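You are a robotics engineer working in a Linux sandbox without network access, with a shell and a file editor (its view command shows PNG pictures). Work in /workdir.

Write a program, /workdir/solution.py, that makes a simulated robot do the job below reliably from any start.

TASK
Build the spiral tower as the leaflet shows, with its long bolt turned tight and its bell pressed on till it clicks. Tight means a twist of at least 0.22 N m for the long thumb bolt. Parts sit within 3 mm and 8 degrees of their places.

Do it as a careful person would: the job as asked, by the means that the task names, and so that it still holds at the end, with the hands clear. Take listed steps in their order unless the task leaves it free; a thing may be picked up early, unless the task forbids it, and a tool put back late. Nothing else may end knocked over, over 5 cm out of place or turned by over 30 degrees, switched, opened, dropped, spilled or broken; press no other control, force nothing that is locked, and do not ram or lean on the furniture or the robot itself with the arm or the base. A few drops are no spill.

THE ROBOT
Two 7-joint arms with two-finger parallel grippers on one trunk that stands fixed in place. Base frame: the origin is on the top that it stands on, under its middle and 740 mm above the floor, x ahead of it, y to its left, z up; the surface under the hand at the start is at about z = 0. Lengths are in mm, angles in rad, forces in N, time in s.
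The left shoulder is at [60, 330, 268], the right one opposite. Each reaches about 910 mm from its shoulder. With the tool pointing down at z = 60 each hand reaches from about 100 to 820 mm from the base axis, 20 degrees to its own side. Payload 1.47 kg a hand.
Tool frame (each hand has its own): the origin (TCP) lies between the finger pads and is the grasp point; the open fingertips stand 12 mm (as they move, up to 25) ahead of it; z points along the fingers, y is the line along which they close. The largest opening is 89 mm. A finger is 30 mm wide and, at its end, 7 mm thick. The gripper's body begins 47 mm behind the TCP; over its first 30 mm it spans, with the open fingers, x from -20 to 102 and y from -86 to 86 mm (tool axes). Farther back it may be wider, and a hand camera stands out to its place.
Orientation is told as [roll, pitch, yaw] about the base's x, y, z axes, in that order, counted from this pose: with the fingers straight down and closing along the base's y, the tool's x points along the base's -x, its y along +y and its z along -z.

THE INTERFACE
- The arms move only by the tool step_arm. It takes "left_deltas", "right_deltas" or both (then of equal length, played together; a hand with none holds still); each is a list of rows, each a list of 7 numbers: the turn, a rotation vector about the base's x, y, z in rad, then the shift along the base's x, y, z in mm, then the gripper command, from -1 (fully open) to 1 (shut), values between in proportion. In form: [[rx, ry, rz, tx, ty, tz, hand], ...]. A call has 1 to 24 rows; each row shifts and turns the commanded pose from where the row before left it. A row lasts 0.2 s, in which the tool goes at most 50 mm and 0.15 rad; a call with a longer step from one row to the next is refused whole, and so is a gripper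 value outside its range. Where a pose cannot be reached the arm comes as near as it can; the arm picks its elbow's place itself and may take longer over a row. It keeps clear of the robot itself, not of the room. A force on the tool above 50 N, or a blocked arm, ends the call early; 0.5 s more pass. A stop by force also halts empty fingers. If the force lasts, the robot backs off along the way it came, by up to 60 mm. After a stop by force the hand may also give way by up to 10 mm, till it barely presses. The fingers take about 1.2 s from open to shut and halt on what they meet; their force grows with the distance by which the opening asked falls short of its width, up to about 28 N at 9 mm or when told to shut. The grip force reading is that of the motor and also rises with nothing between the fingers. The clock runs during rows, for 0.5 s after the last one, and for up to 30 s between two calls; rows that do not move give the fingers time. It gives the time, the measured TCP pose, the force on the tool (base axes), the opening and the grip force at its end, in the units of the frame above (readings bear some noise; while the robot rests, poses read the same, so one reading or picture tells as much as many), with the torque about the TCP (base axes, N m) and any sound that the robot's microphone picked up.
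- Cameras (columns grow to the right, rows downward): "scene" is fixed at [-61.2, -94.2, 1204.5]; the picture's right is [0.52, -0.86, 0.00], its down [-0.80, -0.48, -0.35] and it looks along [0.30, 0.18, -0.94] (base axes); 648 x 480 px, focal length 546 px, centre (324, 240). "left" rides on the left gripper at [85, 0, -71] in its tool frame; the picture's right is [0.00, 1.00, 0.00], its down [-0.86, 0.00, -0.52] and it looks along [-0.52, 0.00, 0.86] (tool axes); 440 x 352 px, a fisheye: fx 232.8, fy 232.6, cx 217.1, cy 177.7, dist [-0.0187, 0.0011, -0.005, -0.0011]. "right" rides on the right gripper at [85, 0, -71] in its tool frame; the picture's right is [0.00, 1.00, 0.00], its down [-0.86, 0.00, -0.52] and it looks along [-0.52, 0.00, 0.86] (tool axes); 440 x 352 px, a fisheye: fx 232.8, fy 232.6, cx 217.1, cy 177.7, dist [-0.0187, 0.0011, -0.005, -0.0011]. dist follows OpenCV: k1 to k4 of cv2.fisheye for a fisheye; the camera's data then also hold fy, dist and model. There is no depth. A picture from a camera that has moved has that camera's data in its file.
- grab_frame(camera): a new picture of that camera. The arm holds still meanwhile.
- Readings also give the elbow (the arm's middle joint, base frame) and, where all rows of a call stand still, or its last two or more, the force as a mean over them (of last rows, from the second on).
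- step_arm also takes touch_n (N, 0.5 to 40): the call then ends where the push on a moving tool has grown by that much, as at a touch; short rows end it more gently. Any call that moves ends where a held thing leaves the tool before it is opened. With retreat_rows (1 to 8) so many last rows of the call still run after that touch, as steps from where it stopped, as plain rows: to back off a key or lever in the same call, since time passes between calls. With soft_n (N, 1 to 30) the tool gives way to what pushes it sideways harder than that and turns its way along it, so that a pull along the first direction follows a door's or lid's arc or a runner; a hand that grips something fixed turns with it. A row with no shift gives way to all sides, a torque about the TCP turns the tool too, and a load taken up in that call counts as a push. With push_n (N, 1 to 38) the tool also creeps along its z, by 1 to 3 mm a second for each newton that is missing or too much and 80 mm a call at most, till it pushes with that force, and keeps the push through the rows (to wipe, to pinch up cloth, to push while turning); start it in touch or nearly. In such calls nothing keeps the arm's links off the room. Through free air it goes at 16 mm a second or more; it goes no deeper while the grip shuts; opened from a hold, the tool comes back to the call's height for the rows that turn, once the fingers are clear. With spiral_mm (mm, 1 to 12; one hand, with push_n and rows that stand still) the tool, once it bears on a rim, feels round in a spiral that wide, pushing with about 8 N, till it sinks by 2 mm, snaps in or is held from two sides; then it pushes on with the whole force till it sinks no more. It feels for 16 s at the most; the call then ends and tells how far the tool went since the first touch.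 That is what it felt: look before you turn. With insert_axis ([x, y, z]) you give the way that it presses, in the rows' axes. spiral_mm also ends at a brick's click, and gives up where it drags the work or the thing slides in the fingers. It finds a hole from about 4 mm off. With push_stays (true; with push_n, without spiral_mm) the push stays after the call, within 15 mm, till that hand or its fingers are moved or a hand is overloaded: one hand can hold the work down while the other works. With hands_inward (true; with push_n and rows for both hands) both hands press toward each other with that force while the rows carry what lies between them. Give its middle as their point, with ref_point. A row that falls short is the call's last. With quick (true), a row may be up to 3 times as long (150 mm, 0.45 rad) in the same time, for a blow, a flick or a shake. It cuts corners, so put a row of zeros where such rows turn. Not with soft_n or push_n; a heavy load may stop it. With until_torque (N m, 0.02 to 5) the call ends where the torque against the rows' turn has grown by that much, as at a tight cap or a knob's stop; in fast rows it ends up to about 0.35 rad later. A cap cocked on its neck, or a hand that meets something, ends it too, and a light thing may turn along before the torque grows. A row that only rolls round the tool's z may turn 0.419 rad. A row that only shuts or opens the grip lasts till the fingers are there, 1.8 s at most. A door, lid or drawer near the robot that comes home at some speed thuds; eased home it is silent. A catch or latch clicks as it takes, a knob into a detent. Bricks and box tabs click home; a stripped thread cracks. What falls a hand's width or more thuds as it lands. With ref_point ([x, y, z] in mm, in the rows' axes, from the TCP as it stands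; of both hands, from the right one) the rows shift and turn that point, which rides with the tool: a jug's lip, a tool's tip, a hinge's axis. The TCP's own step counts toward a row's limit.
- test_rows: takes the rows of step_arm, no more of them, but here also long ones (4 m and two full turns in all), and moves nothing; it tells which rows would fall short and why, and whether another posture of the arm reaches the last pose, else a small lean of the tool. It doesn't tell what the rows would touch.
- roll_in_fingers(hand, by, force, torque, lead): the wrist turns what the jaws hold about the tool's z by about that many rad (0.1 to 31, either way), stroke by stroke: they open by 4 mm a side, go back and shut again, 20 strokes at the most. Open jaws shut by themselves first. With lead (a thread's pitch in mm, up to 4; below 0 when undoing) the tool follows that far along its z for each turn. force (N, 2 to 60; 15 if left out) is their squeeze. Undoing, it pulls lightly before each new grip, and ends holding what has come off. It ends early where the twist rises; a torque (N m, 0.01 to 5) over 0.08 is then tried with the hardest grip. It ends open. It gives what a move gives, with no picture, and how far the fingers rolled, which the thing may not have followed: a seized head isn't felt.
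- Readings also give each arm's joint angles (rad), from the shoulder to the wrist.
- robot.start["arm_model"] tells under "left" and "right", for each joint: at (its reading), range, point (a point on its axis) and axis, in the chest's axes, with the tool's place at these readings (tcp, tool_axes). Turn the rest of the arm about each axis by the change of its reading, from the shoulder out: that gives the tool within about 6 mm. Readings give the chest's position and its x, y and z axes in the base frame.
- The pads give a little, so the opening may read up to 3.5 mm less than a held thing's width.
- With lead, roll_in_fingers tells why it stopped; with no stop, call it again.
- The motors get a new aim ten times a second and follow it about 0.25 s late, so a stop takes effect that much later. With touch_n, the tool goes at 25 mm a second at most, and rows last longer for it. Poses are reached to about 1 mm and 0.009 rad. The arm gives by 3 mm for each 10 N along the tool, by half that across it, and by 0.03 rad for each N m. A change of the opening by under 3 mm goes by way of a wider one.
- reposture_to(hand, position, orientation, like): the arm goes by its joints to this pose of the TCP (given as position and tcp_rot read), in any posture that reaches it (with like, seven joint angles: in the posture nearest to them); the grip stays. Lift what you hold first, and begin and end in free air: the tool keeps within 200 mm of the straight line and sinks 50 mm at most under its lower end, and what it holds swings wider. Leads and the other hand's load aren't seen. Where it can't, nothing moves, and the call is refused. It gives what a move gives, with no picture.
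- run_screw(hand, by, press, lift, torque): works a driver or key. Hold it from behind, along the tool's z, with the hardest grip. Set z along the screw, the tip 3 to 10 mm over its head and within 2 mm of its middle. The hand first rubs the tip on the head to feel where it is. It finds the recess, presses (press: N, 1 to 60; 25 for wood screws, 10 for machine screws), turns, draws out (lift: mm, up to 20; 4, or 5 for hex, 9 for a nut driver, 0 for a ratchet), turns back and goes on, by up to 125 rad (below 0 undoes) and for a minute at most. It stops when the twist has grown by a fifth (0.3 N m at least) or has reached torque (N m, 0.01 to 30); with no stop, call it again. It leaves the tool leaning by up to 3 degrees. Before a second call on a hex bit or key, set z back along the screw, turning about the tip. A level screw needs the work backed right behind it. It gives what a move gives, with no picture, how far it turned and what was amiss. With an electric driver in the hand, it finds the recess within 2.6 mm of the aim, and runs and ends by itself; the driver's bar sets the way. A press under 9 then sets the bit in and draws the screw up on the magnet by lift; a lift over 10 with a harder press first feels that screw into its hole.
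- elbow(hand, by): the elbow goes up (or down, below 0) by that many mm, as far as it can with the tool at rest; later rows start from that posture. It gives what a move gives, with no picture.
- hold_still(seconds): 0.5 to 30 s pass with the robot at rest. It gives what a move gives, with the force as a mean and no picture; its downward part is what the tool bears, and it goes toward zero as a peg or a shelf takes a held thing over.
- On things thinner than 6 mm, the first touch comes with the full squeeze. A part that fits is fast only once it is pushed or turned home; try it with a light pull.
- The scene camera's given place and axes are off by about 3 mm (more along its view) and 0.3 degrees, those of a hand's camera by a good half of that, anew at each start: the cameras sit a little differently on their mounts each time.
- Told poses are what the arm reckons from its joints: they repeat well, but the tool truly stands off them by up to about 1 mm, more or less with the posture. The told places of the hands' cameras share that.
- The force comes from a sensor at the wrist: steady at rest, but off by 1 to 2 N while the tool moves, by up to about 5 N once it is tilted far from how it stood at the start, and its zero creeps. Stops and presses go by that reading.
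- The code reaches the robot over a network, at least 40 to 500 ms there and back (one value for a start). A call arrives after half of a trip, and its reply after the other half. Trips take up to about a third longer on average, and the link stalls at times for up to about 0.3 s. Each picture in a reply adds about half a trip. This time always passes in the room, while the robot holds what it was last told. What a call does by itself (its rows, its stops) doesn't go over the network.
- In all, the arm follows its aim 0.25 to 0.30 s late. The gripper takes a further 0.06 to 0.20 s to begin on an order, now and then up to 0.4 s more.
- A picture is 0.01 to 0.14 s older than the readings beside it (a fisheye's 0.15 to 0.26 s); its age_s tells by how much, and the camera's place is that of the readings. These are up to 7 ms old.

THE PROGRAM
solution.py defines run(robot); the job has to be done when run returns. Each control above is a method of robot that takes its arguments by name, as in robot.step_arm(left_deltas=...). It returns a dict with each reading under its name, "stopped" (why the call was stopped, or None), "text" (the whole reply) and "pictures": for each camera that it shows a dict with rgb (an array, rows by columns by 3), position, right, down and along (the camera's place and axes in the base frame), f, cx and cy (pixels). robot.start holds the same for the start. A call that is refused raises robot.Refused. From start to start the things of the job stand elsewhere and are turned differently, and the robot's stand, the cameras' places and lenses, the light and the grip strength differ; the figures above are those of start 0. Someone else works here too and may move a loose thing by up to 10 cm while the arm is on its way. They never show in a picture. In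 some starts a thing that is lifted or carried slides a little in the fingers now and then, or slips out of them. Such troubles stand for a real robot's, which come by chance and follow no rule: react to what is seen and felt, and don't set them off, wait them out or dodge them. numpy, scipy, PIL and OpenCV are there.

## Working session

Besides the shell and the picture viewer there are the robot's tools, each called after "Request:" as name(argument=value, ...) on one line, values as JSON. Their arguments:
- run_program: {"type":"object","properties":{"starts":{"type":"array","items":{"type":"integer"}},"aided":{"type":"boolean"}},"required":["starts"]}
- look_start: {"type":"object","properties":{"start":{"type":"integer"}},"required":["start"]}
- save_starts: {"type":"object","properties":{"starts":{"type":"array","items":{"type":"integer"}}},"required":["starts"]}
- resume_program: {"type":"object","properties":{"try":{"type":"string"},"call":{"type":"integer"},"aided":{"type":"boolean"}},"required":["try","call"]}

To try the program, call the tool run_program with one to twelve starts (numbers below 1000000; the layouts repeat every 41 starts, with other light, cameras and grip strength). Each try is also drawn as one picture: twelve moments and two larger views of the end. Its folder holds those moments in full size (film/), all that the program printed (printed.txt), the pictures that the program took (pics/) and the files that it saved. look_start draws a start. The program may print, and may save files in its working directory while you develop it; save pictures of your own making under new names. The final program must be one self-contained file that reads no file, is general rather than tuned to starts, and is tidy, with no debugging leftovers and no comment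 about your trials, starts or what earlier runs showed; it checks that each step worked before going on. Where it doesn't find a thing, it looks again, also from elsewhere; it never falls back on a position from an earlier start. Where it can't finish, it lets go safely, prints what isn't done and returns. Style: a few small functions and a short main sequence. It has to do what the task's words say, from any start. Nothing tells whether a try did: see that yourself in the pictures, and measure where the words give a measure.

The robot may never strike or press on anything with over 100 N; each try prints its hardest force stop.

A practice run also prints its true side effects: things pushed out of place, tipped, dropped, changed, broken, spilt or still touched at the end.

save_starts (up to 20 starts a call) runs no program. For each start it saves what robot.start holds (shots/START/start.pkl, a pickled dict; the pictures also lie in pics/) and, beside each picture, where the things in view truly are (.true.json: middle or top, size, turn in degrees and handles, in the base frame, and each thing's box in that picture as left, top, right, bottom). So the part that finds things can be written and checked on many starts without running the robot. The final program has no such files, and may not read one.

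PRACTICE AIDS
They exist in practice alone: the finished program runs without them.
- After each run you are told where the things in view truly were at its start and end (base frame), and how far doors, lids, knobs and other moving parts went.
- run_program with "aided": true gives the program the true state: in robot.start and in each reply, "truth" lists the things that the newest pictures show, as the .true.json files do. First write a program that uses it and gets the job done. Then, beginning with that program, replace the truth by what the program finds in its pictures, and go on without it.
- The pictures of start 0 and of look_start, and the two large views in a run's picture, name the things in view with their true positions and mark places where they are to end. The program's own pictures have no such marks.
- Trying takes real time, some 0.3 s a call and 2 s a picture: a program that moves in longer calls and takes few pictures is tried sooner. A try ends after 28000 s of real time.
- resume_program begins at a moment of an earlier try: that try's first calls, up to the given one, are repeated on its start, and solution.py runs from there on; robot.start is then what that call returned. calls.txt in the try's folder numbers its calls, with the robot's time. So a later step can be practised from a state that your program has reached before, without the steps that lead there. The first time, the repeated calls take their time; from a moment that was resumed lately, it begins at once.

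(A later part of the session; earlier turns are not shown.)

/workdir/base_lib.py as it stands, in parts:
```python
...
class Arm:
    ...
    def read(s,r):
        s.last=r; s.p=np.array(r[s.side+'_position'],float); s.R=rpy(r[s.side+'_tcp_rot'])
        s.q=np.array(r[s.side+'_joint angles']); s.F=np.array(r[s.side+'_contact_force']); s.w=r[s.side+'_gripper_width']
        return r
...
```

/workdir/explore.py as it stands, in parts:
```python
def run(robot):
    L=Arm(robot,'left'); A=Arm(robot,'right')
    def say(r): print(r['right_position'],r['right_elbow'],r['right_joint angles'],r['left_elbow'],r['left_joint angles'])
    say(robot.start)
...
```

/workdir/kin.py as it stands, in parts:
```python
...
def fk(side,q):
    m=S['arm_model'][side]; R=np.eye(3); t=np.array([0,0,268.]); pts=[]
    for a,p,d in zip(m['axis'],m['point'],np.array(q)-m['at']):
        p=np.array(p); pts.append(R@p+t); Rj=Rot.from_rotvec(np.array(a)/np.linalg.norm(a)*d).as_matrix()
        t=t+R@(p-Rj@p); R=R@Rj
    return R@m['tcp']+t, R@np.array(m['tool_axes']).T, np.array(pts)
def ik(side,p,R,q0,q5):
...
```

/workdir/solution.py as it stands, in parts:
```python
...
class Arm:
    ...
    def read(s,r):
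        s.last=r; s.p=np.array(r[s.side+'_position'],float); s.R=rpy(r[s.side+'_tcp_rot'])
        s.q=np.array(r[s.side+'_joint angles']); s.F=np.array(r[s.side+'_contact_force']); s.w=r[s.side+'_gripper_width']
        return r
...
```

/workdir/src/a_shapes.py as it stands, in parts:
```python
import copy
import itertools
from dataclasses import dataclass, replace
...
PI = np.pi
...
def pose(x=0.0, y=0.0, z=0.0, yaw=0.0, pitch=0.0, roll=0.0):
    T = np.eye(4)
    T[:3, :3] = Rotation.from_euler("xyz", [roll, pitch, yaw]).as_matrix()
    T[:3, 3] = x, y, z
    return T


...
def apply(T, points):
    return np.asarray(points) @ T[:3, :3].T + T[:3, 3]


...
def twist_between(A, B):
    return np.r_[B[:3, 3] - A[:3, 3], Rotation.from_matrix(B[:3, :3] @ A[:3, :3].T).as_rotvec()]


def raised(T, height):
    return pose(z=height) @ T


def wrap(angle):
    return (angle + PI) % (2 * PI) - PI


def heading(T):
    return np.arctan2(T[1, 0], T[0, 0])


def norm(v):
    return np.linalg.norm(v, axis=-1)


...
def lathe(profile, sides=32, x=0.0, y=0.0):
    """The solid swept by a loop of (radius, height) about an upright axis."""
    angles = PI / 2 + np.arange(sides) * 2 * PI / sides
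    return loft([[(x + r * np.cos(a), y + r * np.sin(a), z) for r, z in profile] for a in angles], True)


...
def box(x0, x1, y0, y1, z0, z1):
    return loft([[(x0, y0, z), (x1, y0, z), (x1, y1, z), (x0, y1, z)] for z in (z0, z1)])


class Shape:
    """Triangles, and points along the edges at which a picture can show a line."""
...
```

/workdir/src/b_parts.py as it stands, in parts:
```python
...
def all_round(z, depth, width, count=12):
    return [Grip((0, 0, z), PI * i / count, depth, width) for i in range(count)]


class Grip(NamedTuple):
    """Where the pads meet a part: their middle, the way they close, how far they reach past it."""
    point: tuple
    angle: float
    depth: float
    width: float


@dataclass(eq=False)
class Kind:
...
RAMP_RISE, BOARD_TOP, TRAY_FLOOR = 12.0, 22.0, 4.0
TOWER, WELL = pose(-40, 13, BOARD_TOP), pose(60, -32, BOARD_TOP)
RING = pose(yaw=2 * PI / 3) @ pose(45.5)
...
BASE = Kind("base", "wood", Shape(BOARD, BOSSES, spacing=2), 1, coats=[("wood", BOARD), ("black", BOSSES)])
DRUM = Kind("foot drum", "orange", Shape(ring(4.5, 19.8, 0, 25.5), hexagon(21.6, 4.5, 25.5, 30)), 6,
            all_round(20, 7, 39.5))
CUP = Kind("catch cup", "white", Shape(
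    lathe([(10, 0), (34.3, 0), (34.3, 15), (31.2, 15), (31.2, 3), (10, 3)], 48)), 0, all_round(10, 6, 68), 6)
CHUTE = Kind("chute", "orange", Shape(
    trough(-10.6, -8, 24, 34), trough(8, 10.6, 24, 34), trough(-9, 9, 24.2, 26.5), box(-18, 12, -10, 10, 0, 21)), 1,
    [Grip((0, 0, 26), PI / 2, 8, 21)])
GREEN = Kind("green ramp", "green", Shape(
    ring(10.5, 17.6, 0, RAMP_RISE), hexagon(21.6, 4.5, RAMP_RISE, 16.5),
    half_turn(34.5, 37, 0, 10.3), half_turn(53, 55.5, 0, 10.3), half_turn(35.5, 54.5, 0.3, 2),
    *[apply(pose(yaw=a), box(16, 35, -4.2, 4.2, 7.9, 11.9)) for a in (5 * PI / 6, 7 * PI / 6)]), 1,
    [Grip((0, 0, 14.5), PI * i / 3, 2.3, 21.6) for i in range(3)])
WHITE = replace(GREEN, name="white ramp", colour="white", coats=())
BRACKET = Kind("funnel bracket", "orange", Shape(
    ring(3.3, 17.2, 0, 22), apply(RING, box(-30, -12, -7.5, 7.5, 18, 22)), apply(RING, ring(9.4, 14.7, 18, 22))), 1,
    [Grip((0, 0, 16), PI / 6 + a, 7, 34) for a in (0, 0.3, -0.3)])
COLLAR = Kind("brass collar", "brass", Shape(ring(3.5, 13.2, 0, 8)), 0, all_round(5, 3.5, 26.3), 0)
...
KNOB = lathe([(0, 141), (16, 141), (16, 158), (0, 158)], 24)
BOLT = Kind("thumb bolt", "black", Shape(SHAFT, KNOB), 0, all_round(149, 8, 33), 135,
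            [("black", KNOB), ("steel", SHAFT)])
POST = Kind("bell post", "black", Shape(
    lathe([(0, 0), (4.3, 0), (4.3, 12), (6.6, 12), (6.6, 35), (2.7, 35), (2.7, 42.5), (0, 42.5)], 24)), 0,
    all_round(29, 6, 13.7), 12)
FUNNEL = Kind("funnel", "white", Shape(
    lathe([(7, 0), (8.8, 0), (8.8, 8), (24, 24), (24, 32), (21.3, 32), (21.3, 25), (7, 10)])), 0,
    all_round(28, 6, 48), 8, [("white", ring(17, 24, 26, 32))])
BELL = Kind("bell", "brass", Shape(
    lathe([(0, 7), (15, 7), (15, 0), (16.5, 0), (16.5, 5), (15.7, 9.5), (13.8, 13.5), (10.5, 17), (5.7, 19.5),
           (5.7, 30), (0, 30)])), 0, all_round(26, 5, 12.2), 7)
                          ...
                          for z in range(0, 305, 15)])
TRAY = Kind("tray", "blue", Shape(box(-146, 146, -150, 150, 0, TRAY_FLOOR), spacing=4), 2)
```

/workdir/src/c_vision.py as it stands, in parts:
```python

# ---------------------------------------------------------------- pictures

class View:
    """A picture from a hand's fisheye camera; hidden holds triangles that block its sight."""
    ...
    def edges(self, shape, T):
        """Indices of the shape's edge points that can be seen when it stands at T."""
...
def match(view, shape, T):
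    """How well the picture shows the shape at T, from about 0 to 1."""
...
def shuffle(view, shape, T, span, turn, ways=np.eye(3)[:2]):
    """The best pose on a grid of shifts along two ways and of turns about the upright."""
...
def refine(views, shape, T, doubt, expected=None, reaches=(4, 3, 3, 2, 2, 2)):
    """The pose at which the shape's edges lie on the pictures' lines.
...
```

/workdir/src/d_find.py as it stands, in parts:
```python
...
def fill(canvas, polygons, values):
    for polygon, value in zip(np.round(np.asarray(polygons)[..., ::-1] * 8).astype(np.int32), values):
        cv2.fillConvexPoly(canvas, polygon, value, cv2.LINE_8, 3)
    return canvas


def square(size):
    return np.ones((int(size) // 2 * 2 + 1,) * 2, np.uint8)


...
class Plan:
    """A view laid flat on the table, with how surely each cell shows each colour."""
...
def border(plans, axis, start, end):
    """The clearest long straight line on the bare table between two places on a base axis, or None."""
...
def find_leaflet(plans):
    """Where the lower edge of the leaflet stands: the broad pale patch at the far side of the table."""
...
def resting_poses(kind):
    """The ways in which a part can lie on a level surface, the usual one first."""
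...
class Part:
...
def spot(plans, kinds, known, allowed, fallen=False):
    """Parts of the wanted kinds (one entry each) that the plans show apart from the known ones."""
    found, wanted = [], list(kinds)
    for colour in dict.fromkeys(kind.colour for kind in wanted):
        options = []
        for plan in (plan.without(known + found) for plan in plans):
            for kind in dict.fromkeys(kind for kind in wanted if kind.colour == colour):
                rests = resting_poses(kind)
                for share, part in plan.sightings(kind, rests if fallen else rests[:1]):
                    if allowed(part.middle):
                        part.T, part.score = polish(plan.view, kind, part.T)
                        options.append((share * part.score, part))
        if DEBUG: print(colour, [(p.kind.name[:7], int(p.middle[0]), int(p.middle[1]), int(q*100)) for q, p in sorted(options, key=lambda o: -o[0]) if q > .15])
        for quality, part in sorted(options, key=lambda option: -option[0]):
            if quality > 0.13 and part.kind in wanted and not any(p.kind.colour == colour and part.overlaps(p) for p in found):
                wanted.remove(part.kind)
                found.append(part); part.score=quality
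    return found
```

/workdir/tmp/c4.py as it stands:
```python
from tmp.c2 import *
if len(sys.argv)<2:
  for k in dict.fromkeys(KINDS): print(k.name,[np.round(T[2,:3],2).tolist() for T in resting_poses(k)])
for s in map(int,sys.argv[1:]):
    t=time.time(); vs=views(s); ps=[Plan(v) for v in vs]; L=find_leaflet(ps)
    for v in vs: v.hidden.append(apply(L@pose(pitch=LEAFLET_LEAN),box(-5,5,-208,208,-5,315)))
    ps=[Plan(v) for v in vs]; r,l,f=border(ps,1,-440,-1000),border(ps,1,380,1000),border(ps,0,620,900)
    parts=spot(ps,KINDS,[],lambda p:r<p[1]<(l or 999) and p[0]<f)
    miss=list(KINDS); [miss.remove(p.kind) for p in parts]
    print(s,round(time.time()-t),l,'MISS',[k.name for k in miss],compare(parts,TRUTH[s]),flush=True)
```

```bash
cd /workdir
python - <<'E'
s=open('src/b_parts.py').read()
a=s.index("TRAY = Kind(")
s=s[:a]+'''TRAY = Kind("tray", "blue", Shape(
    box(-150, 150, -146, 146, 0, TRAY_FLOOR), *[box(x, x + 3, -146, 146, 0, 9) for x in (-150, 147)],
    *[box(-147, 147, y, y + 3, 0, 9) for y in (-146, 143)], spacing=4), 4)
HOLDERS = np.concatenate([lathe([(0, 0), (r, 0), (r, top), (0, top)], 12, 99, y)
                          for y, r, top in ((104, 15, 14), (-38, 11, 20), (-110, 14, 48))])
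ROBOT_FEET = np.concatenate([lathe([(0, 0), (r, 0), (r, top), (0, top)], 16, 60, y)
                             for y in (-330, 330) for r, top in ((65, 12), (51, 330))] + [box(-60, 60, -55, 55, 0, 330)])

# The leaflet's steps: each part, the part that receives it, and its place in the base's frame.
RAMPS = [(WHITE if i % 2 else GREEN, raised(TOWER, 25.5 + i * RAMP_RISE) @ pose(yaw=i * PI)) for i in range(7)]
TOP = raised(TOWER, 25.5 + 7 * RAMP_RISE)
STEPS = [(DRUM, BASE, TOWER), (CUP, BASE, WELL), (CHUTE, BASE, pose(-6, -32, BOARD_TOP)),
         *[(kind, below, place) for (kind, place), below in zip(RAMPS, [DRUM] + [kind for kind, _ in RAMPS])],
         (BRACKET, GREEN, TOP), (COLLAR, BRACKET, raised(TOP, 22)), (BOLT, COLLAR, raised(TOP, 30 - 141)),
         (POST, BASE, raised(WELL, 6 - 12)), (FUNNEL, BRACKET, raised(TOP @ RING, 22 - 8.5)),
         (BELL, POST, raised(WELL, 6 + 23 - 7))]
'''
s=s.replace("[Grip((0, 0, 16), PI / 6 + a, 7, 34) for a in (0, 0.3, -0.3)]","all_round(16, 7, 34)")
s=s.replace("[Grip((0, 0, 26), PI / 2, 8, 21)]","[Grip((0, 0, 26), PI / 2, 8, 21), Grip((0, 0, 27), 0, 4, 65.4, False)]")
s=s.replace("all_round(149, 8, 33), 135,","\n            [Grip((0, 0, 149), PI / 2, 7, 33), Grip((0, 0, 115), PI / 2, 7, 6, False)], 135,")
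s=s.replace("    width: float\n","    width: float\n    fits: bool = True   # false for a grip that only serves to move the part about\n")
open('src/b_parts.py','w').write(s)
E
cat > src/e_arm.py <<'E'


# ---------------------------------------------------------------- the hand and the room round it

DOWN = np.diag([-1.0, 1.0, -1.0, 1.0])
FULLY_OPEN, PLAY = 89.0, 9.0
BODY = [(-38, 38, -62, 62, -250, -45), (40, 104, -25, 25, -110, -48), (-78, -40, -25, 25, -180, -120)]


class Trouble(Exception):
    """A step did not go as it should."""


def fingertip(opening):
    """How far the fingers reach ahead of the TCP; they swing forward as they close."""
    return np.sqrt(55 ** 2 - (35.5 - (FULLY_OPEN - opening) / 2) ** 2) - 30


def finger_boxes(opening, tip):
    """Pads, ribs and knuckles as (x0, x1, y0, y1, z0, z1) in the tool frame."""
    y = opening / 2
    one = [(-15, 15, y, y + 7, tip - 40, tip), (-7, 7, y + 7, y + 14, tip - 45, tip - 9),
           (-19, 19, y, y + 42, -80, tip - 42)]
    return [b for x0, x1, y0, y1, z0, z1 in one for b in ((x0, x1, y0, y1, z0, z1), (x0, x1, -y1, -y0, z0, z1))]


def hand_tris(T, opening):
    return apply(T, np.concatenate([box(*b) for b in finger_boxes(opening, fingertip(opening)) + BODY[:1]]))


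@functools.lru_cache(None)
def hand_points(width, play):
    """Points that fill the fingers and the rest of a hand that is about to close on this width."""
    def filled(boxes, spacing):
        return np.array([p for b in boxes for p in itertools.product(
            *[np.linspace(lo, hi, int((hi - lo) / spacing) + 2) for lo, hi in np.reshape(b, (3, 2))])])
    boxes = finger_boxes(width + play, fingertip(width))
    return filled(boxes[:4], 4.5), filled(boxes[4:] + BODY, 18)


class Heights:
    """The height of whatever stands on each square millimetre of the table."""

    def __init__(self, solids, walls):
        tris = np.concatenate(solids)
        tris = tris[np.cross(tris[:, 1] - tris[:, 0], tris[:, 2] - tris[:, 0])[:, 2] > 1e-3]
        tris = tris[np.argsort(tris[..., 2].max(1))]
        exact = fill(np.zeros(MAP_SIZE, np.float32), tris[..., :2] - MAP_CORNER, tris[..., 2].max(1).tolist())
        front, right = (np.array([walls.front, walls.right]) - MAP_CORNER).astype(int)
        exact[front:] = exact[:, :right] = 2000
        self.near, self.wide = cv2.dilate(exact, square(3)), cv2.dilate(exact, square(21))

    def at(self, points, wide=False):
        cells = np.clip(np.round(points[..., :2] - MAP_CORNER), 0, MAP_SIZE - 1).astype(int)
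        return (self.wide if wide else self.near)[cells[..., 0], cells[..., 1]]

    def above(self, points, wide=False):
        """The least height of these points over what is below them."""
        return np.min(points[..., 2] - self.at(points, wide))

    def under_hand(self, T, width):
        """The room left under a hand that stands at T, a little more open than the width."""
        fingers, body = hand_points(round(width), PLAY)
        return min(self.above(apply(T, fingers)), self.above(apply(T, body), wide=True) - 4)


class Walls(NamedTuple):
    right: float
    left: float
    front: float

    def enclose(self, point):
        return self.right < point[1] < self.left and 0 < point[0] < self.front


# ---------------------------------------------------------------- the arms

class Arm:
    def __init__(self, robot, side):
        self.robot, self.side, self.mount = robot, side, np.eye(4)
        self.model = {key: np.array(value, float) for key, value in robot.start["arm_model"][side].items()}
        self.chest = pose(*robot.start["chest position"])
        self.shoulder = apply(self.chest, self.model["point"][0])
        self.outward = np.sign(self.shoulder[1])
        self.command, self.load, self.solved = -1.0, None, {}
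        self.read(robot.start)

    def read(self, reply):
        roll, pitch, yaw = reply[self.side + "_tcp_rot"]
        self.T = pose(*reply[self.side + "_position"], yaw, pitch, roll) @ DOWN
        self.q = np.array(reply[self.side + "_joint angles"])
        self.width, self.reply = reply[self.side + "_gripper_width"], reply
        return reply.get("stopped")

    def chain(self, q):
        """The tool's pose, and a point on and the axis of each joint, at these joint angles."""
        m, R, t, points, axes = self.model, np.eye(3), self.chest[:3, 3], [], []
        for turn, point, axis in zip(Rotation.from_rotvec(m["axis"] * (q - m["at"])[:, None]).as_matrix(),
                                     m["point"], m["axis"]):
            points.append(R @ point + t)
            axes.append(R @ axis)
            R, t = R @ turn, points[-1] - R @ turn @ point
        T = np.eye(4)
        T[:3, :3], T[:3, 3] = R @ m["tool_axes"].T, R @ m["tcp"] + t
        return T, np.array(points), np.array(axes)

    def bend(self, T):
        """Joint angles, elbow straight up, that put the TCP and the tool's z as in T; the roll is left open."""
        wrist = T[:3, 3] - 247 * T[:3, 2] - self.shoulder
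        q = np.array([np.arctan2(wrist[1], wrist[0]) * self.model["axis"][0, 2], 0, 0, 2, 0, 1.2, 0])
        for _ in range(25):
            now, points, axes = self.chain(q)
            miss = np.r_[(T[:3, 3] - now[:3, 3]) / 300, T[:3, 2] - now[:3, 2]]
            if norm(miss) < 2e-3:
                return q
            J = np.c_[np.cross(axes, now[:3, 3] - points) / 300, np.cross(axes, now[:3, 2])].T * (1, 1, 0, 1, 1, 1, 0)
            step = np.linalg.solve(J.T @ J + 1e-3 * np.eye(7), J.T @ miss)
            q = q + step * min(1, 0.5 / abs(step).max())
        return None

    def solve(self, T):
        """Joint angles for a tool pose that is well within reach, else None."""
        key = tuple(np.round(np.r_[T[:3, 3], 200 * T[:3, 2]]))
        if key not in self.solved:
            q = self.bend(T) if norm(T[:3, 3] - 247 * T[:3, 2] - self.shoulder) < 730 else None
            self.solved[key] = None if q is None else (q, *self.chain(q))
        if self.solved[key] is None:
            return None
        q, now, _, axes = self.solved[key]
        q = np.r_[q[:6], np.arctan2(np.cross(now[:3, 0], T[:3, 0]) @ axes[6], now[:3, 0] @ T[:3, 0])]
        low, high = np.transpose([(-2.6, 2.6), (-1.2, 1.8), (-1, 1), (0.65, 2.85), (-1.3, 1.3), (0.2, 2.7), (-2.85, 2.85)])
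        return q if np.all((low < q) & (q < high)) else None

    def links(self, q):
        """Points on the underside of the elbow, the forearm and the wrist."""
        points = self.chain(q)[1]
        circle = np.array([(np.cos(a), np.sin(a), -0.6) for a in np.arange(12) * PI / 6])
        return np.concatenate([points[3] + 88 * circle, (points[3] + points[4]) / 2 + 75 * circle,
                               points[4] + 62 * circle, points[6] + 55 * circle])

    def reaches(self, T, heights, rise=0):
        """Whether the arm can hold the tool at T and at a rise above it with its links clear."""
        postures = (self.solve(raised(T, z)) for z in {0, rise})
        return all(q is not None and heights.above(self.links(q), wide=True) > 0 for q in postures)

    def outline(self):
        """Points of the hand and of what it holds, in the tool frame."""
        points = hand_points(round(self.width), 0)
        return np.concatenate([points[0][::3], points[1]] + (
            [apply(self.load.held, self.load.kind.shape.points[::3])] if self.load else []))

    def rows(self, rows, **options):
        """Runs rows of (shift, turn); tells why they were stopped, if they were."""
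        rows = [[*map(float, row[3:]), *map(float, row[:3]), self.command] for row in rows]
        for first in range(0, len(rows), 24):
            stopped = self.read(self.robot.step_arm(**{self.side + "_deltas": rows[first:first + 24]}, **options))
            if stopped:
                return stopped
        return None

    def line(self, T, step=20.0, **options):
        """Moves the tool straight to T."""
        twist = twist_between(self.T, T)
        count = int(max(norm(twist[:3]) / step, norm(twist[3:]) / 0.08)) + 1
        return self.rows([twist / count] * count, **options)

    def settle(self, T, point=(0, 0, 0)):
        """Moves to T and corrects until a point that rides with the tool is closely there."""
        for _ in range(4):
            if self.line(T, 12):
                raise Trouble("the hand met something")
            if norm((apply(T, point) - apply(self.T, point)) * (1, 1, 0.3)) < 0.35:
                break

    def grip(self, opening):
        self.command = float(np.clip(1 - 2 * opening / FULLY_OPEN, -1, 1))
        self.rows([np.zeros(6)])

    def route(self, goal, heights):
        """The lowest level at which the joints can swing from here to above the goal, or None."""
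        outline, here = self.outline(), self.solve(self.T)
        lowest = min(self.T[2, 3], goal[2, 3])
        for level in np.arange(lowest, max(self.T[2, 3], goal[2, 3], 300) + 60, 15):
            start, end = (self.solve(raised(T, max(0, level - T[2, 3]))) for T in (self.T, goal))
            start = self.q if start is None or here is None else self.q + start - here
            if end is not None and all(
                    heights.above(apply(self.chain(q)[0], outline), wide=True) > 14
                    and (heights.above(self.links(q), wide=True) > 0 or norm(q - start) < 0.3)
                    for q in np.linspace(start, end, int(abs(end - start).max() / 0.05) + 2)):
                return level
        return None

    def go(self, goal, heights, detour=True):
        """Up, across by the joints and down: the elbow then stays where the plan has it."""
        level = self.route(goal, heights)
        if level is None and detour:
            self.go(self.resting(heights, (0.5, 0.2, 0.8)), heights, False)
            level = self.route(goal, heights)
        if level is None:
            raise Trouble("there is no clear way")
        above = raised(goal, max(0, level - goal[2, 3]))
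        stopped = level > self.T[2, 3] + 2 and self.line(raised(self.T, level - self.T[2, 3]), 25)
        try:
            stopped = stopped or self.read(self.robot.reposture_to(
                hand=self.side, position=above[:3, 3].tolist(), like=self.solve(above).tolist(),
                orientation=Rotation.from_matrix((above @ DOWN)[:3, :3]).as_euler("xyz").tolist()))
        except self.robot.Refused as refusal:
            stopped = str(refusal)
        stopped = stopped or (level > goal[2, 3] + 2 and self.line(goal, 25))
        if stopped:
            raise Trouble(stopped)

    def resting(self, heights, bearings=(-0.9, -0.7, -0.5, -0.3, -0.1, 0.1, 0.3)):
        """A raised pose at the first free bearing from the shoulder; bearings count toward the other arm."""
        for bearing in bearings:
            T = pose(*self.shoulder[:2], 260, -bearing * self.outward) @ pose(340, yaw=PI) @ DOWN
            if self.reaches(T, heights) and heights.above(apply(T, self.outline()), wide=True) > 40 \
                    and heights.above(apply(raised(T, -20) @ pose(y=self.outward * 35), self.outline()), wide=True) > 0:
                return T
        raise Trouble("the arm has no room")

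    def look(self, others=()):
        """A picture taken at rest; the hand and the other given triangles are known to block it."""
        self.rows([np.zeros(6)])
        picture = self.robot.grab_frame(camera=self.side)["pictures"][self.side]
        return View(picture, self.mount, [hand_tris(self.T, self.width), ROBOT_FEET, *others])
E
sed -i 's/^import itertools$/import functools\nimport itertools/' src/a_shapes.py
cat > tmp/k1.py <<'E'
from dev import *
class R: start=pickle.load(open('shots/0/start.pkl','rb'))
for side in ('left','right'):
    a=Arm(R,side); print(twist_between(a.T,a.chain(a.q)[0]))
    for r,z,pit in ((130,30,-.5),(130,30,-.35),(180,30,0),(200,30,0),(220,30,0),(260,30,0),(220,110,0),(260,260,0),(400,30,0),(680,30,0),(710,30,0),(670,260,0),(500,200,-.78),(500,200,.78),(400,30,.78),(400,30,-.78)):
        T=pose(60+r,a.shoulder[1],z,PI,pit)@DOWN; t=time.time(); q=a.bend(T); dt=time.time()-t
        if side=='right': print(r,z,pit,T[:3,2],q,a.solve(T) is not None,None if q is None else (a.chain(q)[1][[3,4]]-a.shoulder)[:,0].round(),round(dt,3))
E
python tmp/k1.py
```

```text
[ 0.38 -0.19  0.58 -0.   -0.   -0.  ]
[-0.17  0.13  0.55  0.   -0.    0.  ]
130 30 -0.5 [-0.48  0.   -0.88] [ 0.   -0.27  0.    3.    0.    0.92  0.  ] False [-29. 182.] 0.001
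130 30 -0.35 [-0.34  0.   -0.94] [ 0.   -0.48  0.    3.12  0.    0.85  0.  ] False [-88. 143.] 0.001
180 30 0 [ 0.  0. -1.] [ 0.   -0.66  0.    3.26 -0.    0.53  0.  ] False [-137.  104.] 0.001
200 30 0 [ 0.  0. -1.] [ 0.   -0.51  0.    3.19  0.    0.46  0.  ] False [-98. 124.] 0.001
220 30 0 [ 0.  0. -1.] [ 0.   -0.4   0.    3.12  0.    0.42  0.  ] False [-66. 144.] 0.001
260 30 0 [ 0.  0. -1.] [ 0.   -0.23  0.    2.99  0.    0.38  0.  ] False [-16. 184.] 0.001
220 110 0 [ 0.  0. -1.] [ 0.   -0.79  0.    3.04  0.    0.89  0.  ] False [-171.  144.] 0.001
260 260 0 [ 0.  0. -1.] [ 0.   -0.77  0.    2.59  0.    1.33  0.  ] True [-167.  184.] 0.001
400 30 0 [ 0.  0. -1.] [0.   0.17 0.   2.51 0.   0.47 0.  ] True [101. 324.] 0.0
680 30 0 [ 0.  0. -1.] [0.   0.97 0.   1.15 0.   1.02 0.  ] True [272. 604.] 0.001
710 30 0 [ 0.  0. -1.] [0.   1.15 0.   0.83 0.   1.16 0.  ] True [289. 634.] 0.001
670 260 0 [ 0.  0. -1.] [0.   0.83 0.   0.74 0.   1.58 0.  ] True [251. 594.] 0.001
500 200 -0.78 [-0.7   0.   -0.71] [0.   0.96 0.   0.74 0.   2.23 0.  ] True [270. 619.] 0.001
500 200 0.78 [ 0.7  -0.   -0.71] [ 0.   -0.11  0.    2.67  0.   -0.2   0.  ] False [ 19. 272.] 0.001
400 30 0.78 [ 0.7  -0.   -0.71] [ 0.    0.48  0.    2.91  0.   -1.03  0.  ] False [183. 172.] 0.001
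400 30 -0.78 [-0.7   0.   -0.71] [0.   0.7  0.   1.69 0.   1.53 0.  ] True [230. 520.] 0.0
```

```bash
cd /workdir; sed -i 's/(0.65, 2.85), (-1.3/(0.65, 3.06), (-1.3/' src/e_arm.py
sed -i 's/        if DEBUG: print(colour\(.*\)$/        note(colour\1  # DEV/; s/found.append(part); part.score=quality/found.append(part)/; s/part.T, part.score = polish(plan.view, kind, part.T)/part.T, score = polish(plan.view, kind, part.T)/; s/options.append((share \* part.score, part))/options.append((share * score, part))/' src/d_find.py
cat > src/f_plan.py <<'E'


# ---------------------------------------------------------------- choosing grips

LOOK_HEIGHT, HOVER = 70.0, 22.0
LEANS = np.radians([0, 15, -15, 25, -25, 35, -35, 45, -45, 60, -60, 75, -75, 90, -90])


class Move(NamedTuple):
    cost: float
    arm: Arm
    hold: np.ndarray    # the tool's pose in the part's frame
    width: float
    fits: bool          # whether the part can go onto its seat in this grip
    goal: np.ndarray = None


def holds(part, heights):
    """(cost, hold, width, fits) for each way in which a hand could close on the part as it lies."""
    for grip, flip, lean in itertools.product(part.kind.grips, (0, PI), LEANS):
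        turn = pose(*grip.point, grip.angle - PI / 2 + flip, lean) @ DOWN
        slopes = (part.T @ turn)[2, :3]
        tilt = np.arccos(np.clip(-slopes[2], -1, 1))
        if tilt > 0.95 or abs(slopes[1]) > 0.2:
            continue
        for side in (0, 7, 12) if tilt > 0.2 else (0,):
            T = part.T @ turn @ pose(side * np.sign(slopes[0]), 0, grip.depth - fingertip(grip.width))
            lift = max(0, 0.2 - heights.under_hand(T, grip.width))
            x, _, z = apply(inv(raised(T, lift)) @ part.T, grip.point)
            depth = fingertip(grip.width) - z
            if abs(x) < 13.5 and depth > min(1.5, grip.depth - 1):
                fits = grip.fits and (0.5 < abs(lean) < 0.8 if part.kind is BOLT else lean == 0)
                cost = 2 * tilt + 2 * lift / grip.depth + side / 20 + (not grip.fits) / 2
                yield cost, inv(part.T) @ raised(T, lift), grip.width, fits
                break


def strain(arm, T):
    """How awkward a pose is for the arm."""
    q = arm.solve(T)
    return max(0, abs(q[6]) - 2.2) + 2 * max(0, 1.1 - q[3], q[3] - 2.9) + abs(q[4]) / 2 + abs(q[0]) / 4


def pickups(part, arms, heights):
    """The moves that pick the part up, best first; heights holds each arm's map."""
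    options = []
    for arm in arms:
        for cost, hold, width, fits in holds(part, heights[arm]):
            T = part.T @ hold
            if arm.reaches(T, heights[arm], LOOK_HEIGHT):
                away = twist_between(arm.T, raised(T, LOOK_HEIGHT))
                cost += strain(arm, T) + min(norm(away[:3]) / 60 + 2 * norm(away[3:]), 0.7)
                options.append(Move(cost, arm, hold, width, fits))
    return sorted(options, key=lambda move: move.cost)


def deliveries(move, goals, heights, rise):
    """The move, completed by each of the goals at which its hand can let go."""
    for goal in goals:
        T = goal @ move.hold
        if move.arm.reaches(T, heights, rise) and heights.under_hand(T, move.width) > 0:
            turn = abs(move.arm.solve(T)[6] - move.arm.q[6]) / 8 if move.arm.load else 0
            yield move._replace(cost=move.cost + strain(move.arm, T) + turn, goal=goal)


def seatings(kind, seat):
    count = kind.turns or 24
    return [seat @ pose(yaw=2 * PI * i / count) for i in range(count)]


def direct_move(part, seat, arms, heights):
    """The best move that takes the part straight to its seat, or None."""
    options = [done for move in pickups(part, arms, heights) if move.fits
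               for done in deliveries(move, seatings(part.kind, seat), heights[move.arm], part.kind.socket + HOVER)]
    return min(options, key=lambda move: move.cost, default=None)


def free_places(part, heights):
    """Poses in which the part would lie on a bare level patch, the nearest to the arms' best reach first."""
    rest = resting_poses(part.kind)[0]
    rest = pose(*-apply(rest, part.kind.shape.corners.mean(0))[:2]) @ rest
    points = apply(rest, part.kind.shape.points[::2])
    spots = itertools.product(range(240, 521, 28), range(-560, 561, 28))
    for x, y in sorted(spots, key=lambda spot: norm(spot - part.middle[:2]) + 2 * abs(spot[0] - 370) + abs(spot[1])):
        for yaw in np.arange(8) * PI / 4 + heading(part.T @ inv(rest)):
            floor = heights.at(apply(pose(x, y, 0, yaw), points), wide=True)
            if floor.max() < TRAY_FLOOR + 0.1 and np.ptp(floor) < 0.1:
                yield pose(x, y, floor[0], yaw) @ rest


def staging_move(part, seat, arms, heights, cleared):
    """A move that lays the part where it can be taken to its seat; cleared holds the maps without it."""
    moves = pickups(part, arms, heights)[:40]
    for place in itertools.islice(free_places(part, cleared[arms[0]]), 1500):
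        options = [done for move in moves for done in deliveries(move, [place], cleared[move.arm], HOVER)]
        if options and direct_move(Part(part.kind, place), seat, arms, cleared):
            return min(options, key=lambda move: move.cost)._replace(fits=False)
    return None
E
cat > src/g_job.py <<'E'


# ---------------------------------------------------------------- the job

class Job:
    def __init__(self, robot):
        self.robot, self.arms = robot, [Arm(robot, "left"), Arm(robot, "right")]
        self.parts, self.base, self.parked = [], None, set()
        self.walls, self.leaflet = Walls(-470, 800, 665), []
        self.fixtures = [apply(pose(475, y), LEAFLET) for y in (-220, 0, 220)]

    def heights(self, arm=None, without=None):
        """The map of heights; for one arm, it has the other arm on it."""
        solids = [ROBOT_FEET, *self.fixtures, *[part.tris for part in self.parts if part is not without]]
        for other in self.arms if arm else ():
            if other is not arm:
                _, joints, _ = other.chain(other.q)
                solids += [lathe([(0, 0), (75, 0), (75, 700), (0, 700)], 12, *point[:2])
                           for point in (joints[4], joints[6], other.T[:3, 3], apply(other.T, CAMERA / 2))]
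        return Heights(solids, self.walls)

    def use(self, arm):
        """Moves the other arm out of this one's way."""
        for other in self.arms:
            if other is not arm and other not in self.parked:
                heights = self.heights(other)
                other.go(other.resting(heights), heights)
        self.parked = set(self.arms) - {arm}
        return arm

    def go(self, arm, goal):
        self.use(arm).go(goal, self.heights(arm, without=arm.load))

    def look(self, arm):
        return arm.look(self.leaflet)

    # ---- looking over the table

    def overview(self, x, y, height):
        """A view straight down from this place, by the nearer hand that gets there, or None."""
        for arm, turn in itertools.product(sorted(self.arms, key=lambda a: abs(a.shoulder[1] - y)), (1.57, 2.4, 3.14)):
            T = pose(x, y, height, -arm.outward * turn, 0.54) @ DOWN @ pose(*-CAMERA)
            heights = self.heights()
            if arm.reaches(T, heights) and heights.under_hand(T, FULLY_OPEN) > 40:
                self.go(arm, T)
                arm.views.append(self.look(arm))
                return arm.views[-1]
        return None

    def sweep(self, x=380, height=340):
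        rows = self.walls.right + np.linspace(170, 1070, 6)
        views = [self.overview(x, y, height) for y in [*rows[rows > 0], *rows[rows <= 0][::-1]][::-1]]
        return [view for view in views if view]

    def survey(self):
        """Finds the walls, the leaflet, the trays and all the parts, and calibrates both hand cameras."""
        right = self.arms[1]
        first = View(self.robot.start["pictures"]["right"], right.mount, [hand_tris(right.T, right.width), ROBOT_FEET])
        self.walls = self.walls._replace(right=border([Plan(first)], 1, -440, -1000) or self.walls.right)
        views = self.sweep()
        stand = find_leaflet([Plan(view) for view in views])
        self.fixtures = [apply(stand, LEAFLET)]
        self.leaflet = [apply(stand @ pose(pitch=LEAFLET_LEAN), box(-5, 5, -208, 208, -5, 315))]
        for view in views:
            view.hidden += self.leaflet
        plans = [Plan(view) for view in views]
        self.walls = Walls(border(plans, 1, -440, -1000) or self.walls.right, border(plans, 1, 380, 1000) or 800,
                           border(plans, 0, 620, 900) or self.walls.front)
        note("walls", self.walls, stand[:2, 3])  # DEV
        self.base, = self.search([BASE], plans)
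        for arm in self.arms:
            self.calibrate(arm)
        plans = [Plan(view) for view in views]
        for tray in spot(plans, [TRAY, TRAY], [], self.walls.enclose):
            T = refine(views, TRAY.shape, pose(*tray.T[:2, 3], 0, wrap(4 * heading(tray.T)) / 4), [5, 5, 0.1, 1e-3, 1e-3, 0.05])
            self.fixtures += [apply(T, TRAY.shape.tris)] + [apply(T, HOLDERS)] * int(T[1, 3] < self.base.T[1, 3])
            note("tray", T[:2, 3], heading(T))  # DEV
        self.search(KINDS[1:], plans)

    def search(self, kinds, plans, fallen=False):
        """Adds parts of these kinds to the known ones, looking from other places for any that are missed."""
        found, wanted = [], list(kinds)
        for again in (None, (380, 340), (290, 270), (480, 330)):
            plans = [Plan(view) for view in self.sweep(*again)] if again else plans
            for part in spot(plans, wanted, self.parts, self.walls.enclose, fallen or bool(again)):
                wanted.remove(part.kind)
                found.append(part)
                self.parts.append(part)
            if not wanted:
                return found
        raise Trouble("not found: " + ", ".join(kind.name for kind in wanted))

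    def calibrate(self, arm):
        """Measures how the arm's camera sits from pictures all round the base."""
        heights, toward = self.heights(), self.base.middle[:2] - arm.shoulder[:2]
        middle = arm.shoulder[:2] + toward * np.clip(norm(toward), 300, 620) / norm(toward)
        middle[0] = min(middle[0], 380)
        bearing, views = np.arctan2(*(middle - arm.shoulder[:2])[::-1]), []
        for turn, z in ((0.7, 190), (2.3, 120), (4.0, 190), (5.6, 120)):
            T = pose(*middle, z, bearing + turn) @ DOWN
            if arm.reaches(T, heights) and heights.under_hand(T, FULLY_OPEN) > 30:
                self.go(arm, T)
                views.append(self.look(arm))
        arm.mount, self.base.T = calibrate(views, BASE.shape, self.base.T)
        for view in arm.views:
            view.frame = view.told @ arm.mount
        note("mount", arm.side, twist_between(np.eye(4), arm.mount) * [1, 1, 1, 57, 57, 57], self.base.T[:3, 3], heading(self.base.T), [round(match(v, BASE.shape, self.base.T), 2) for v in views])  # DEV

    # ---- finding one part exactly

    def measure(self, view, part):
        """Fits a loose part's pose to a close view; tells how well it then matches."""
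        shape, floor = part.kind.shape, self.heights(without=part).at(part.middle)
        T = raised(part.T, (TRAY_FLOOR if floor > 2 else 0) - apply(part.T, shape.corners)[:, 2].min())
        T = shuffle(view, shape, T, 7, 0.03 if part.kind is BOLT else 0.12 * bool(part.kind.turns or T[2, 2] < 0.9))
        flat = refine([view], shape, T, [3, 3, 0.05, 1e-3, 1e-3, 0.1])
        free = refine([view], shape, flat, [3, 3, 2.5, 0.06, 0.06, 0.1], reaches=(6, 5, 4, 4, 3, 3, 2, 2))
        scores = match(view, shape, flat), match(view, shape, free) - 0.04
        part.T = flat if scores[0] > scores[1] else free
        if not part.kind.turns and abs(part.T[2, 2]) < 0.9:
            part.T = part.T @ pose(yaw=np.arctan2(part.T[2, 1], part.T[2, 0]))
        note("measure", part.kind.name, np.round(scores, 2), part.T[:3, 3], twist_between(flat, free), keep=(view, part.kind.name, part.T))  # DEV
        return max(scores)

    def locate(self, arm, part):
        """Looks closely at a part; if it is not as expected, finds it anew."""
        view = self.look(arm)
        if self.measure(view, part) < 0.4:
            self.parts.remove(part)
            found, = self.search([part.kind], [Plan(view)], fallen=True)
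            self.parts[-1], part.T = part, found.T
            return False
        return True

    # ---- moving parts

    def plan(self, part, seat):
        heights = dict.fromkeys(self.arms, self.heights())
        move = direct_move(part, seat, self.arms, heights) or staging_move(
            part, seat, self.arms, heights, dict.fromkeys(self.arms, self.heights(without=part)))
        if move is None:
            raise Trouble("no grip found for the " + part.kind.name)
        note("plan", move.arm.side, round(move.cost, 2), move.fits, move.hold[:3, 3], move.hold[:3, 2], move.goal[:3, 3])  # DEV
        return move

    def fetch(self, part, seat):
        """Takes the part into a grip in which it can be seated, laying it down elsewhere first if need be."""
        seen = False
        for _ in range(10):
            move = self.plan(part, seat)
            arm, above = move.arm, raised(part.T @ move.hold, LOOK_HEIGHT)
            away = twist_between(arm.T, above)
            if not seen or norm(away[:3]) > 15 or norm(away[3:]) > 0.25:
                self.go(arm, above)
                arm.grip(FULLY_OPEN)
                seen = self.locate(arm, part)
                continue
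            self.pick(move, part)
            if move.fits:
                return arm
            self.lay(arm, part, move.goal)
            seen = False
        raise Trouble("could not get hold of the " + part.kind.name)

    def pick(self, move, part):
        arm, T = move.arm, part.T @ move.hold
        arm.grip(move.width + PLAY)
        arm.line(raised(T, 50))
        arm.line(raised(T, 12), touch_n=8)
        arm.settle(raised(T, 12))
        stopped = arm.line(T, 2, touch_n=8)
        note("down", stopped, twist_between(T, arm.T), arm.reply[arm.side + "_contact_force"])  # DEV
        arm.grip(0)
        view = self.look(arm)
        fitted = refine([view], part.kind.shape, shuffle(view, part.kind.shape, part.T, 3, 0.06 * bool(part.kind.turns)),
                        [2, 2, 0.2 if part.T[2, 2] > 0.9999 else 1.5, 0.01, 0.01, 0.1])
        note("gripped", arm.width, match(view, part.kind.shape, fitted), twist_between(part.T, fitted), arm.reply[arm.side + "_contact_force"], keep=(view, part.kind.name, fitted))  # DEV
        if abs(arm.width - move.width) > 5:
            raise Trouble("the fingers missed the " + part.kind.name)
        arm.load, part.held, part.width = part, inv(arm.T) @ fitted, arm.width

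    def sight_load(self, arm, part):
        """Takes a picture and corrects how the part lies in the fingers."""
        view, shape = self.look(arm), part.kind.shape
        if abs(arm.width - part.width) > 5:
            raise Trouble("the " + part.kind.name + " has slipped out")
        expected = arm.T @ part.held
        T = shuffle(view, shape, expected, 5, 0, np.array([UP, 0.1 * arm.T[:3, 1]]))
        part.T = refine([view], shape, T, [0.4, 0.4, 3, 0.02, 0.02, 0.03], expected)
        note("in hand", arm.width, match(view, shape, part.T), twist_between(expected, part.T), keep=(view, part.kind.name, part.T))  # DEV
        part.held = inv(arm.T) @ part.T
        view.hidden.append(part.tris)
        return view

    def release(self, arm, part):
        part.T, arm.load = arm.T @ part.held, None
        arm.grip(part.width + PLAY + 2)
        arm.line(raised(arm.T, 30))

    def lay(self, arm, part, place):
        self.go(arm, raised(place, HOVER) @ inv(part.held))
        self.sight_load(arm, part)
        arm.line(raised(place, 5) @ inv(part.held))
        arm.line(raised(place, -1) @ inv(part.held), 1.5, touch_n=3)
        self.release(arm, part)

    def aim(self, view, receiver, place):
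        """The seat's pose, corrected by where the view shows the part that receives it."""
        view.hidden += [part.tris for part in self.parts if part.seated and part is not receiver]
        T = refine([view], receiver.kind.shape, receiver.T, [1.5, 1.5, 0.05, 1e-3, 1e-3, 0.02], reaches=(3, 3, 2, 2, 2))
        note("aim", match(view, receiver.kind.shape, T), len(view.edges(receiver.kind.shape, T)), twist_between(receiver.T, T), keep=(view, receiver.kind.name, T))  # DEV
        return T @ inv(receiver.T) @ self.base.T @ place

    def insert(self, arm, part, seat):
        """Lowers the part onto its seat, feeling round for it if it meets a rim."""
        goal, depth = seat @ inv(part.held), part.kind.socket
        arm.settle(raised(goal, depth + 2.5), part.held[:3, 3])
        for attempt in range(3):
            stopped = arm.line(raised(goal, -1.5), 1.5 if depth < 20 else 5, touch_n=6)
            left = twist_between(seat, arm.T @ part.held)
            note("insert", stopped and stopped[:60], left, arm.reply[arm.side + "_contact_force"], arm.reply.get("sound"))  # DEV
            if left[2] < (9 if part.kind is BOLT else 1.8):
                return
            arm.rows([np.zeros(6)] * 2, push_n=10, spiral_mm=3, insert_axis=[0, 0, -1])
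            left = twist_between(seat, arm.T @ part.held)
            note("spiral", left, arm.reply["text"].split("chest position")[0].split("\n")[-3:], arm.reply["stopped"])  # DEV
            if left[2] < (9 if part.kind is BOLT else 1.8):
                return
            arm.settle(raised(goal, depth + 2.5), part.held[:3, 3])
        raise Trouble("the " + part.kind.name + " does not go in")

    def fit(self, kind, onto, place):
        receiver = [part for part in self.parts if part.kind is onto and (part.seated or onto is BASE)]
        receiver = max(receiver, key=lambda part: part.T[2, 3])
        part = min((p for p in self.parts if p.kind is kind and not p.seated), key=lambda p: norm(p.middle - self.base.middle))
        arm = self.fetch(part, self.base.T @ place)
        move = Move(0, arm, inv(part.held), part.width, True)
        seats = seatings(kind, self.base.T @ place)
        goal = min(deliveries(move, seats, self.heights(without=part), kind.socket + HOVER), key=lambda m: m.cost).goal
        place = inv(self.base.T) @ goal
        self.go(arm, raised(goal, kind.socket + HOVER) @ inv(part.held))
        seat = self.aim(self.sight_load(arm, part), receiver, place)
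        self.insert(arm, part, seat)
        self.release(arm, part)
        view = self.look(arm)
        T = refine([view], kind.shape, seat, [1, 1, 3, 0.03, 0.03, 0.03])
        note("after", match(view, kind.shape, seat), match(view, kind.shape, T), twist_between(seat, T), keep=(view, kind.name, T))  # DEV
        part.T, part.seated = self.base.T @ place, True


def run(robot):
    job = Job(robot)
    job.survey()
    for step in STEPS:
        job.fit(*step)
E
sed -i 's/self.command, self.load, self.solved = -1.0, None, {}/self.command, self.load, self.solved, self.views = -1.0, None, {}, []/' src/e_arm.py
cat > harness.py <<'E'


# ================= development harness
import pickle, time, traceback, os
np.set_printoptions(precision=2, suppress=True, linewidth=200)
_S = dict(log=None, kept=[], t=0, n=0, t0=0)
def note(*a, keep=None):
    if keep:
        v = keep[0]; _S['kept'].append((v.lens, v.frame, [h.astype('f') for h in v.hidden], *keep[1:])); a = (*a, '#%d' % (len(_S['kept']) - 1))
    print('%d %.0f/%.0f' % (_S['n'], _S['t'], time.time() - _S['t0']), *[round(float(x), 2) if isinstance(x, (float, np.floating)) else x for x in a], file=_S['log'], flush=True)
class _Robot:
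    def __init__(s, r): s.r = r; s.start = r.start; s.Refused = r.Refused
    def __getattr__(s, name):
        def call(**k):
            try: r = getattr(s.r, name)(**k)
            except s.Refused as e: note('REFUSED', name, e); raise
            _S['n'] += 1
            if 'time_s' in r:
                dt = r['time_s'] - _S['t']; _S['t'] = r['time_s']
                extra = [l for l in r['text'].split('\n') if l and not l.startswith(('left_', 'right_', 'time_s', 'chest', 'stops so'))]
                if extra and extra != _S.get('extra'): note('  >', name, [e[:170] for e in extra])
                _S['extra'] = extra
                if name == 'reposture_to':
                    e = np.array(r[k['hand'] + '_joint angles']) - k['like']
                    if abs(e).max() > .06 or VERBOSE: note('  swing', k['hand'], np.round(k['position']), 'dt', round(dt, 1), 'dq', e)
            return r
        return call
_KINDS = {k.name: k for k in KINDS}
class _P(pickle.Pickler):
    def persistent_id(s, o): return o.name if isinstance(o, Kind) else None
def _save(job, i):
    st = dict(parts=[(p.kind.name, p.T, p.seated) for p in job.parts], walls=tuple(job.walls), leaflet=job.leaflet, fixtures=job.fixtures,
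              mounts=[a.mount for a in job.arms], n=_S['n'], step=i)
    pickle.dump(st, open('ck%02d.pkl' % i, 'wb')); note('=== step', i, STEPS[i][0].name if i < len(STEPS) else 'end')
def _load(job, f):
    st = pickle.load(open(f, 'rb')); job.parts = []
    for n, T, s in st['parts']: job.parts.append(Part(_KINDS[n], T)); job.parts[-1].seated = s
    job.base = [p for p in job.parts if p.kind is BASE][0]; job.walls = Walls(*st['walls']); job.leaflet = st['leaflet']; job.fixtures = st['fixtures']
    for a, m in zip(job.arms, st['mounts']): a.mount = m; a.command = float(np.clip(1 - 2 * a.width / 89, -1, 1))
    _S['n'] = st['n']; return st['step']
def run(robot):
    _S['log'] = open('log.txt', 'w'); _S['t0'] = time.time()
    if RESUME: robot.start.setdefault('arm_model', pickle.load(open(os.path.dirname(RESUME) + '/model.pkl', 'rb')))
    pickle.dump(robot.start['arm_model'], open('model.pkl', 'wb'))
    job = Job(_Robot(robot)); i = 0
    try:
        if RESUME: first = _load(job, RESUME)
        else: job.survey(); first = 0
        for i in range(first, min(LAST, len(STEPS))):
            _save(job, i); job.fit(*STEPS[i])
        _save(job, i + 1)
        EXTRA(job)
    except Exception as e:
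        note(traceback.format_exc()); print('FAILED step', i, repr(e)[:200])
    pickle.dump(_S['kept'], open('kept.pkl', 'wb'))
def EXTRA(job): pass
E
cat > build.sh <<'E'
#!/bin/bash
# build.sh dev [LAST] [RESUME ck] [extra.py]  |  build.sh final
cd /workdir
if [ "$1" = final ]; then cat src/*.py | grep -v '# DEV$' > solution.py
else cat src/*.py harness.py $4 > solution.py; echo "LAST=${2:-99}; RESUME='${3:+/workdir/$3}'; VERBOSE=${V:-0}" >> solution.py; fi
python -c "import ast;ast.parse(open('solution.py').read())"
E
chmod +x build.sh; sed -i 's/^DEBUG=.*/def note(*a,keep=None):\n    if os.environ.get("DBG"): print(*a)/' dev.py; V=1 ./build.sh dev 6
```

```text
(no output)
```

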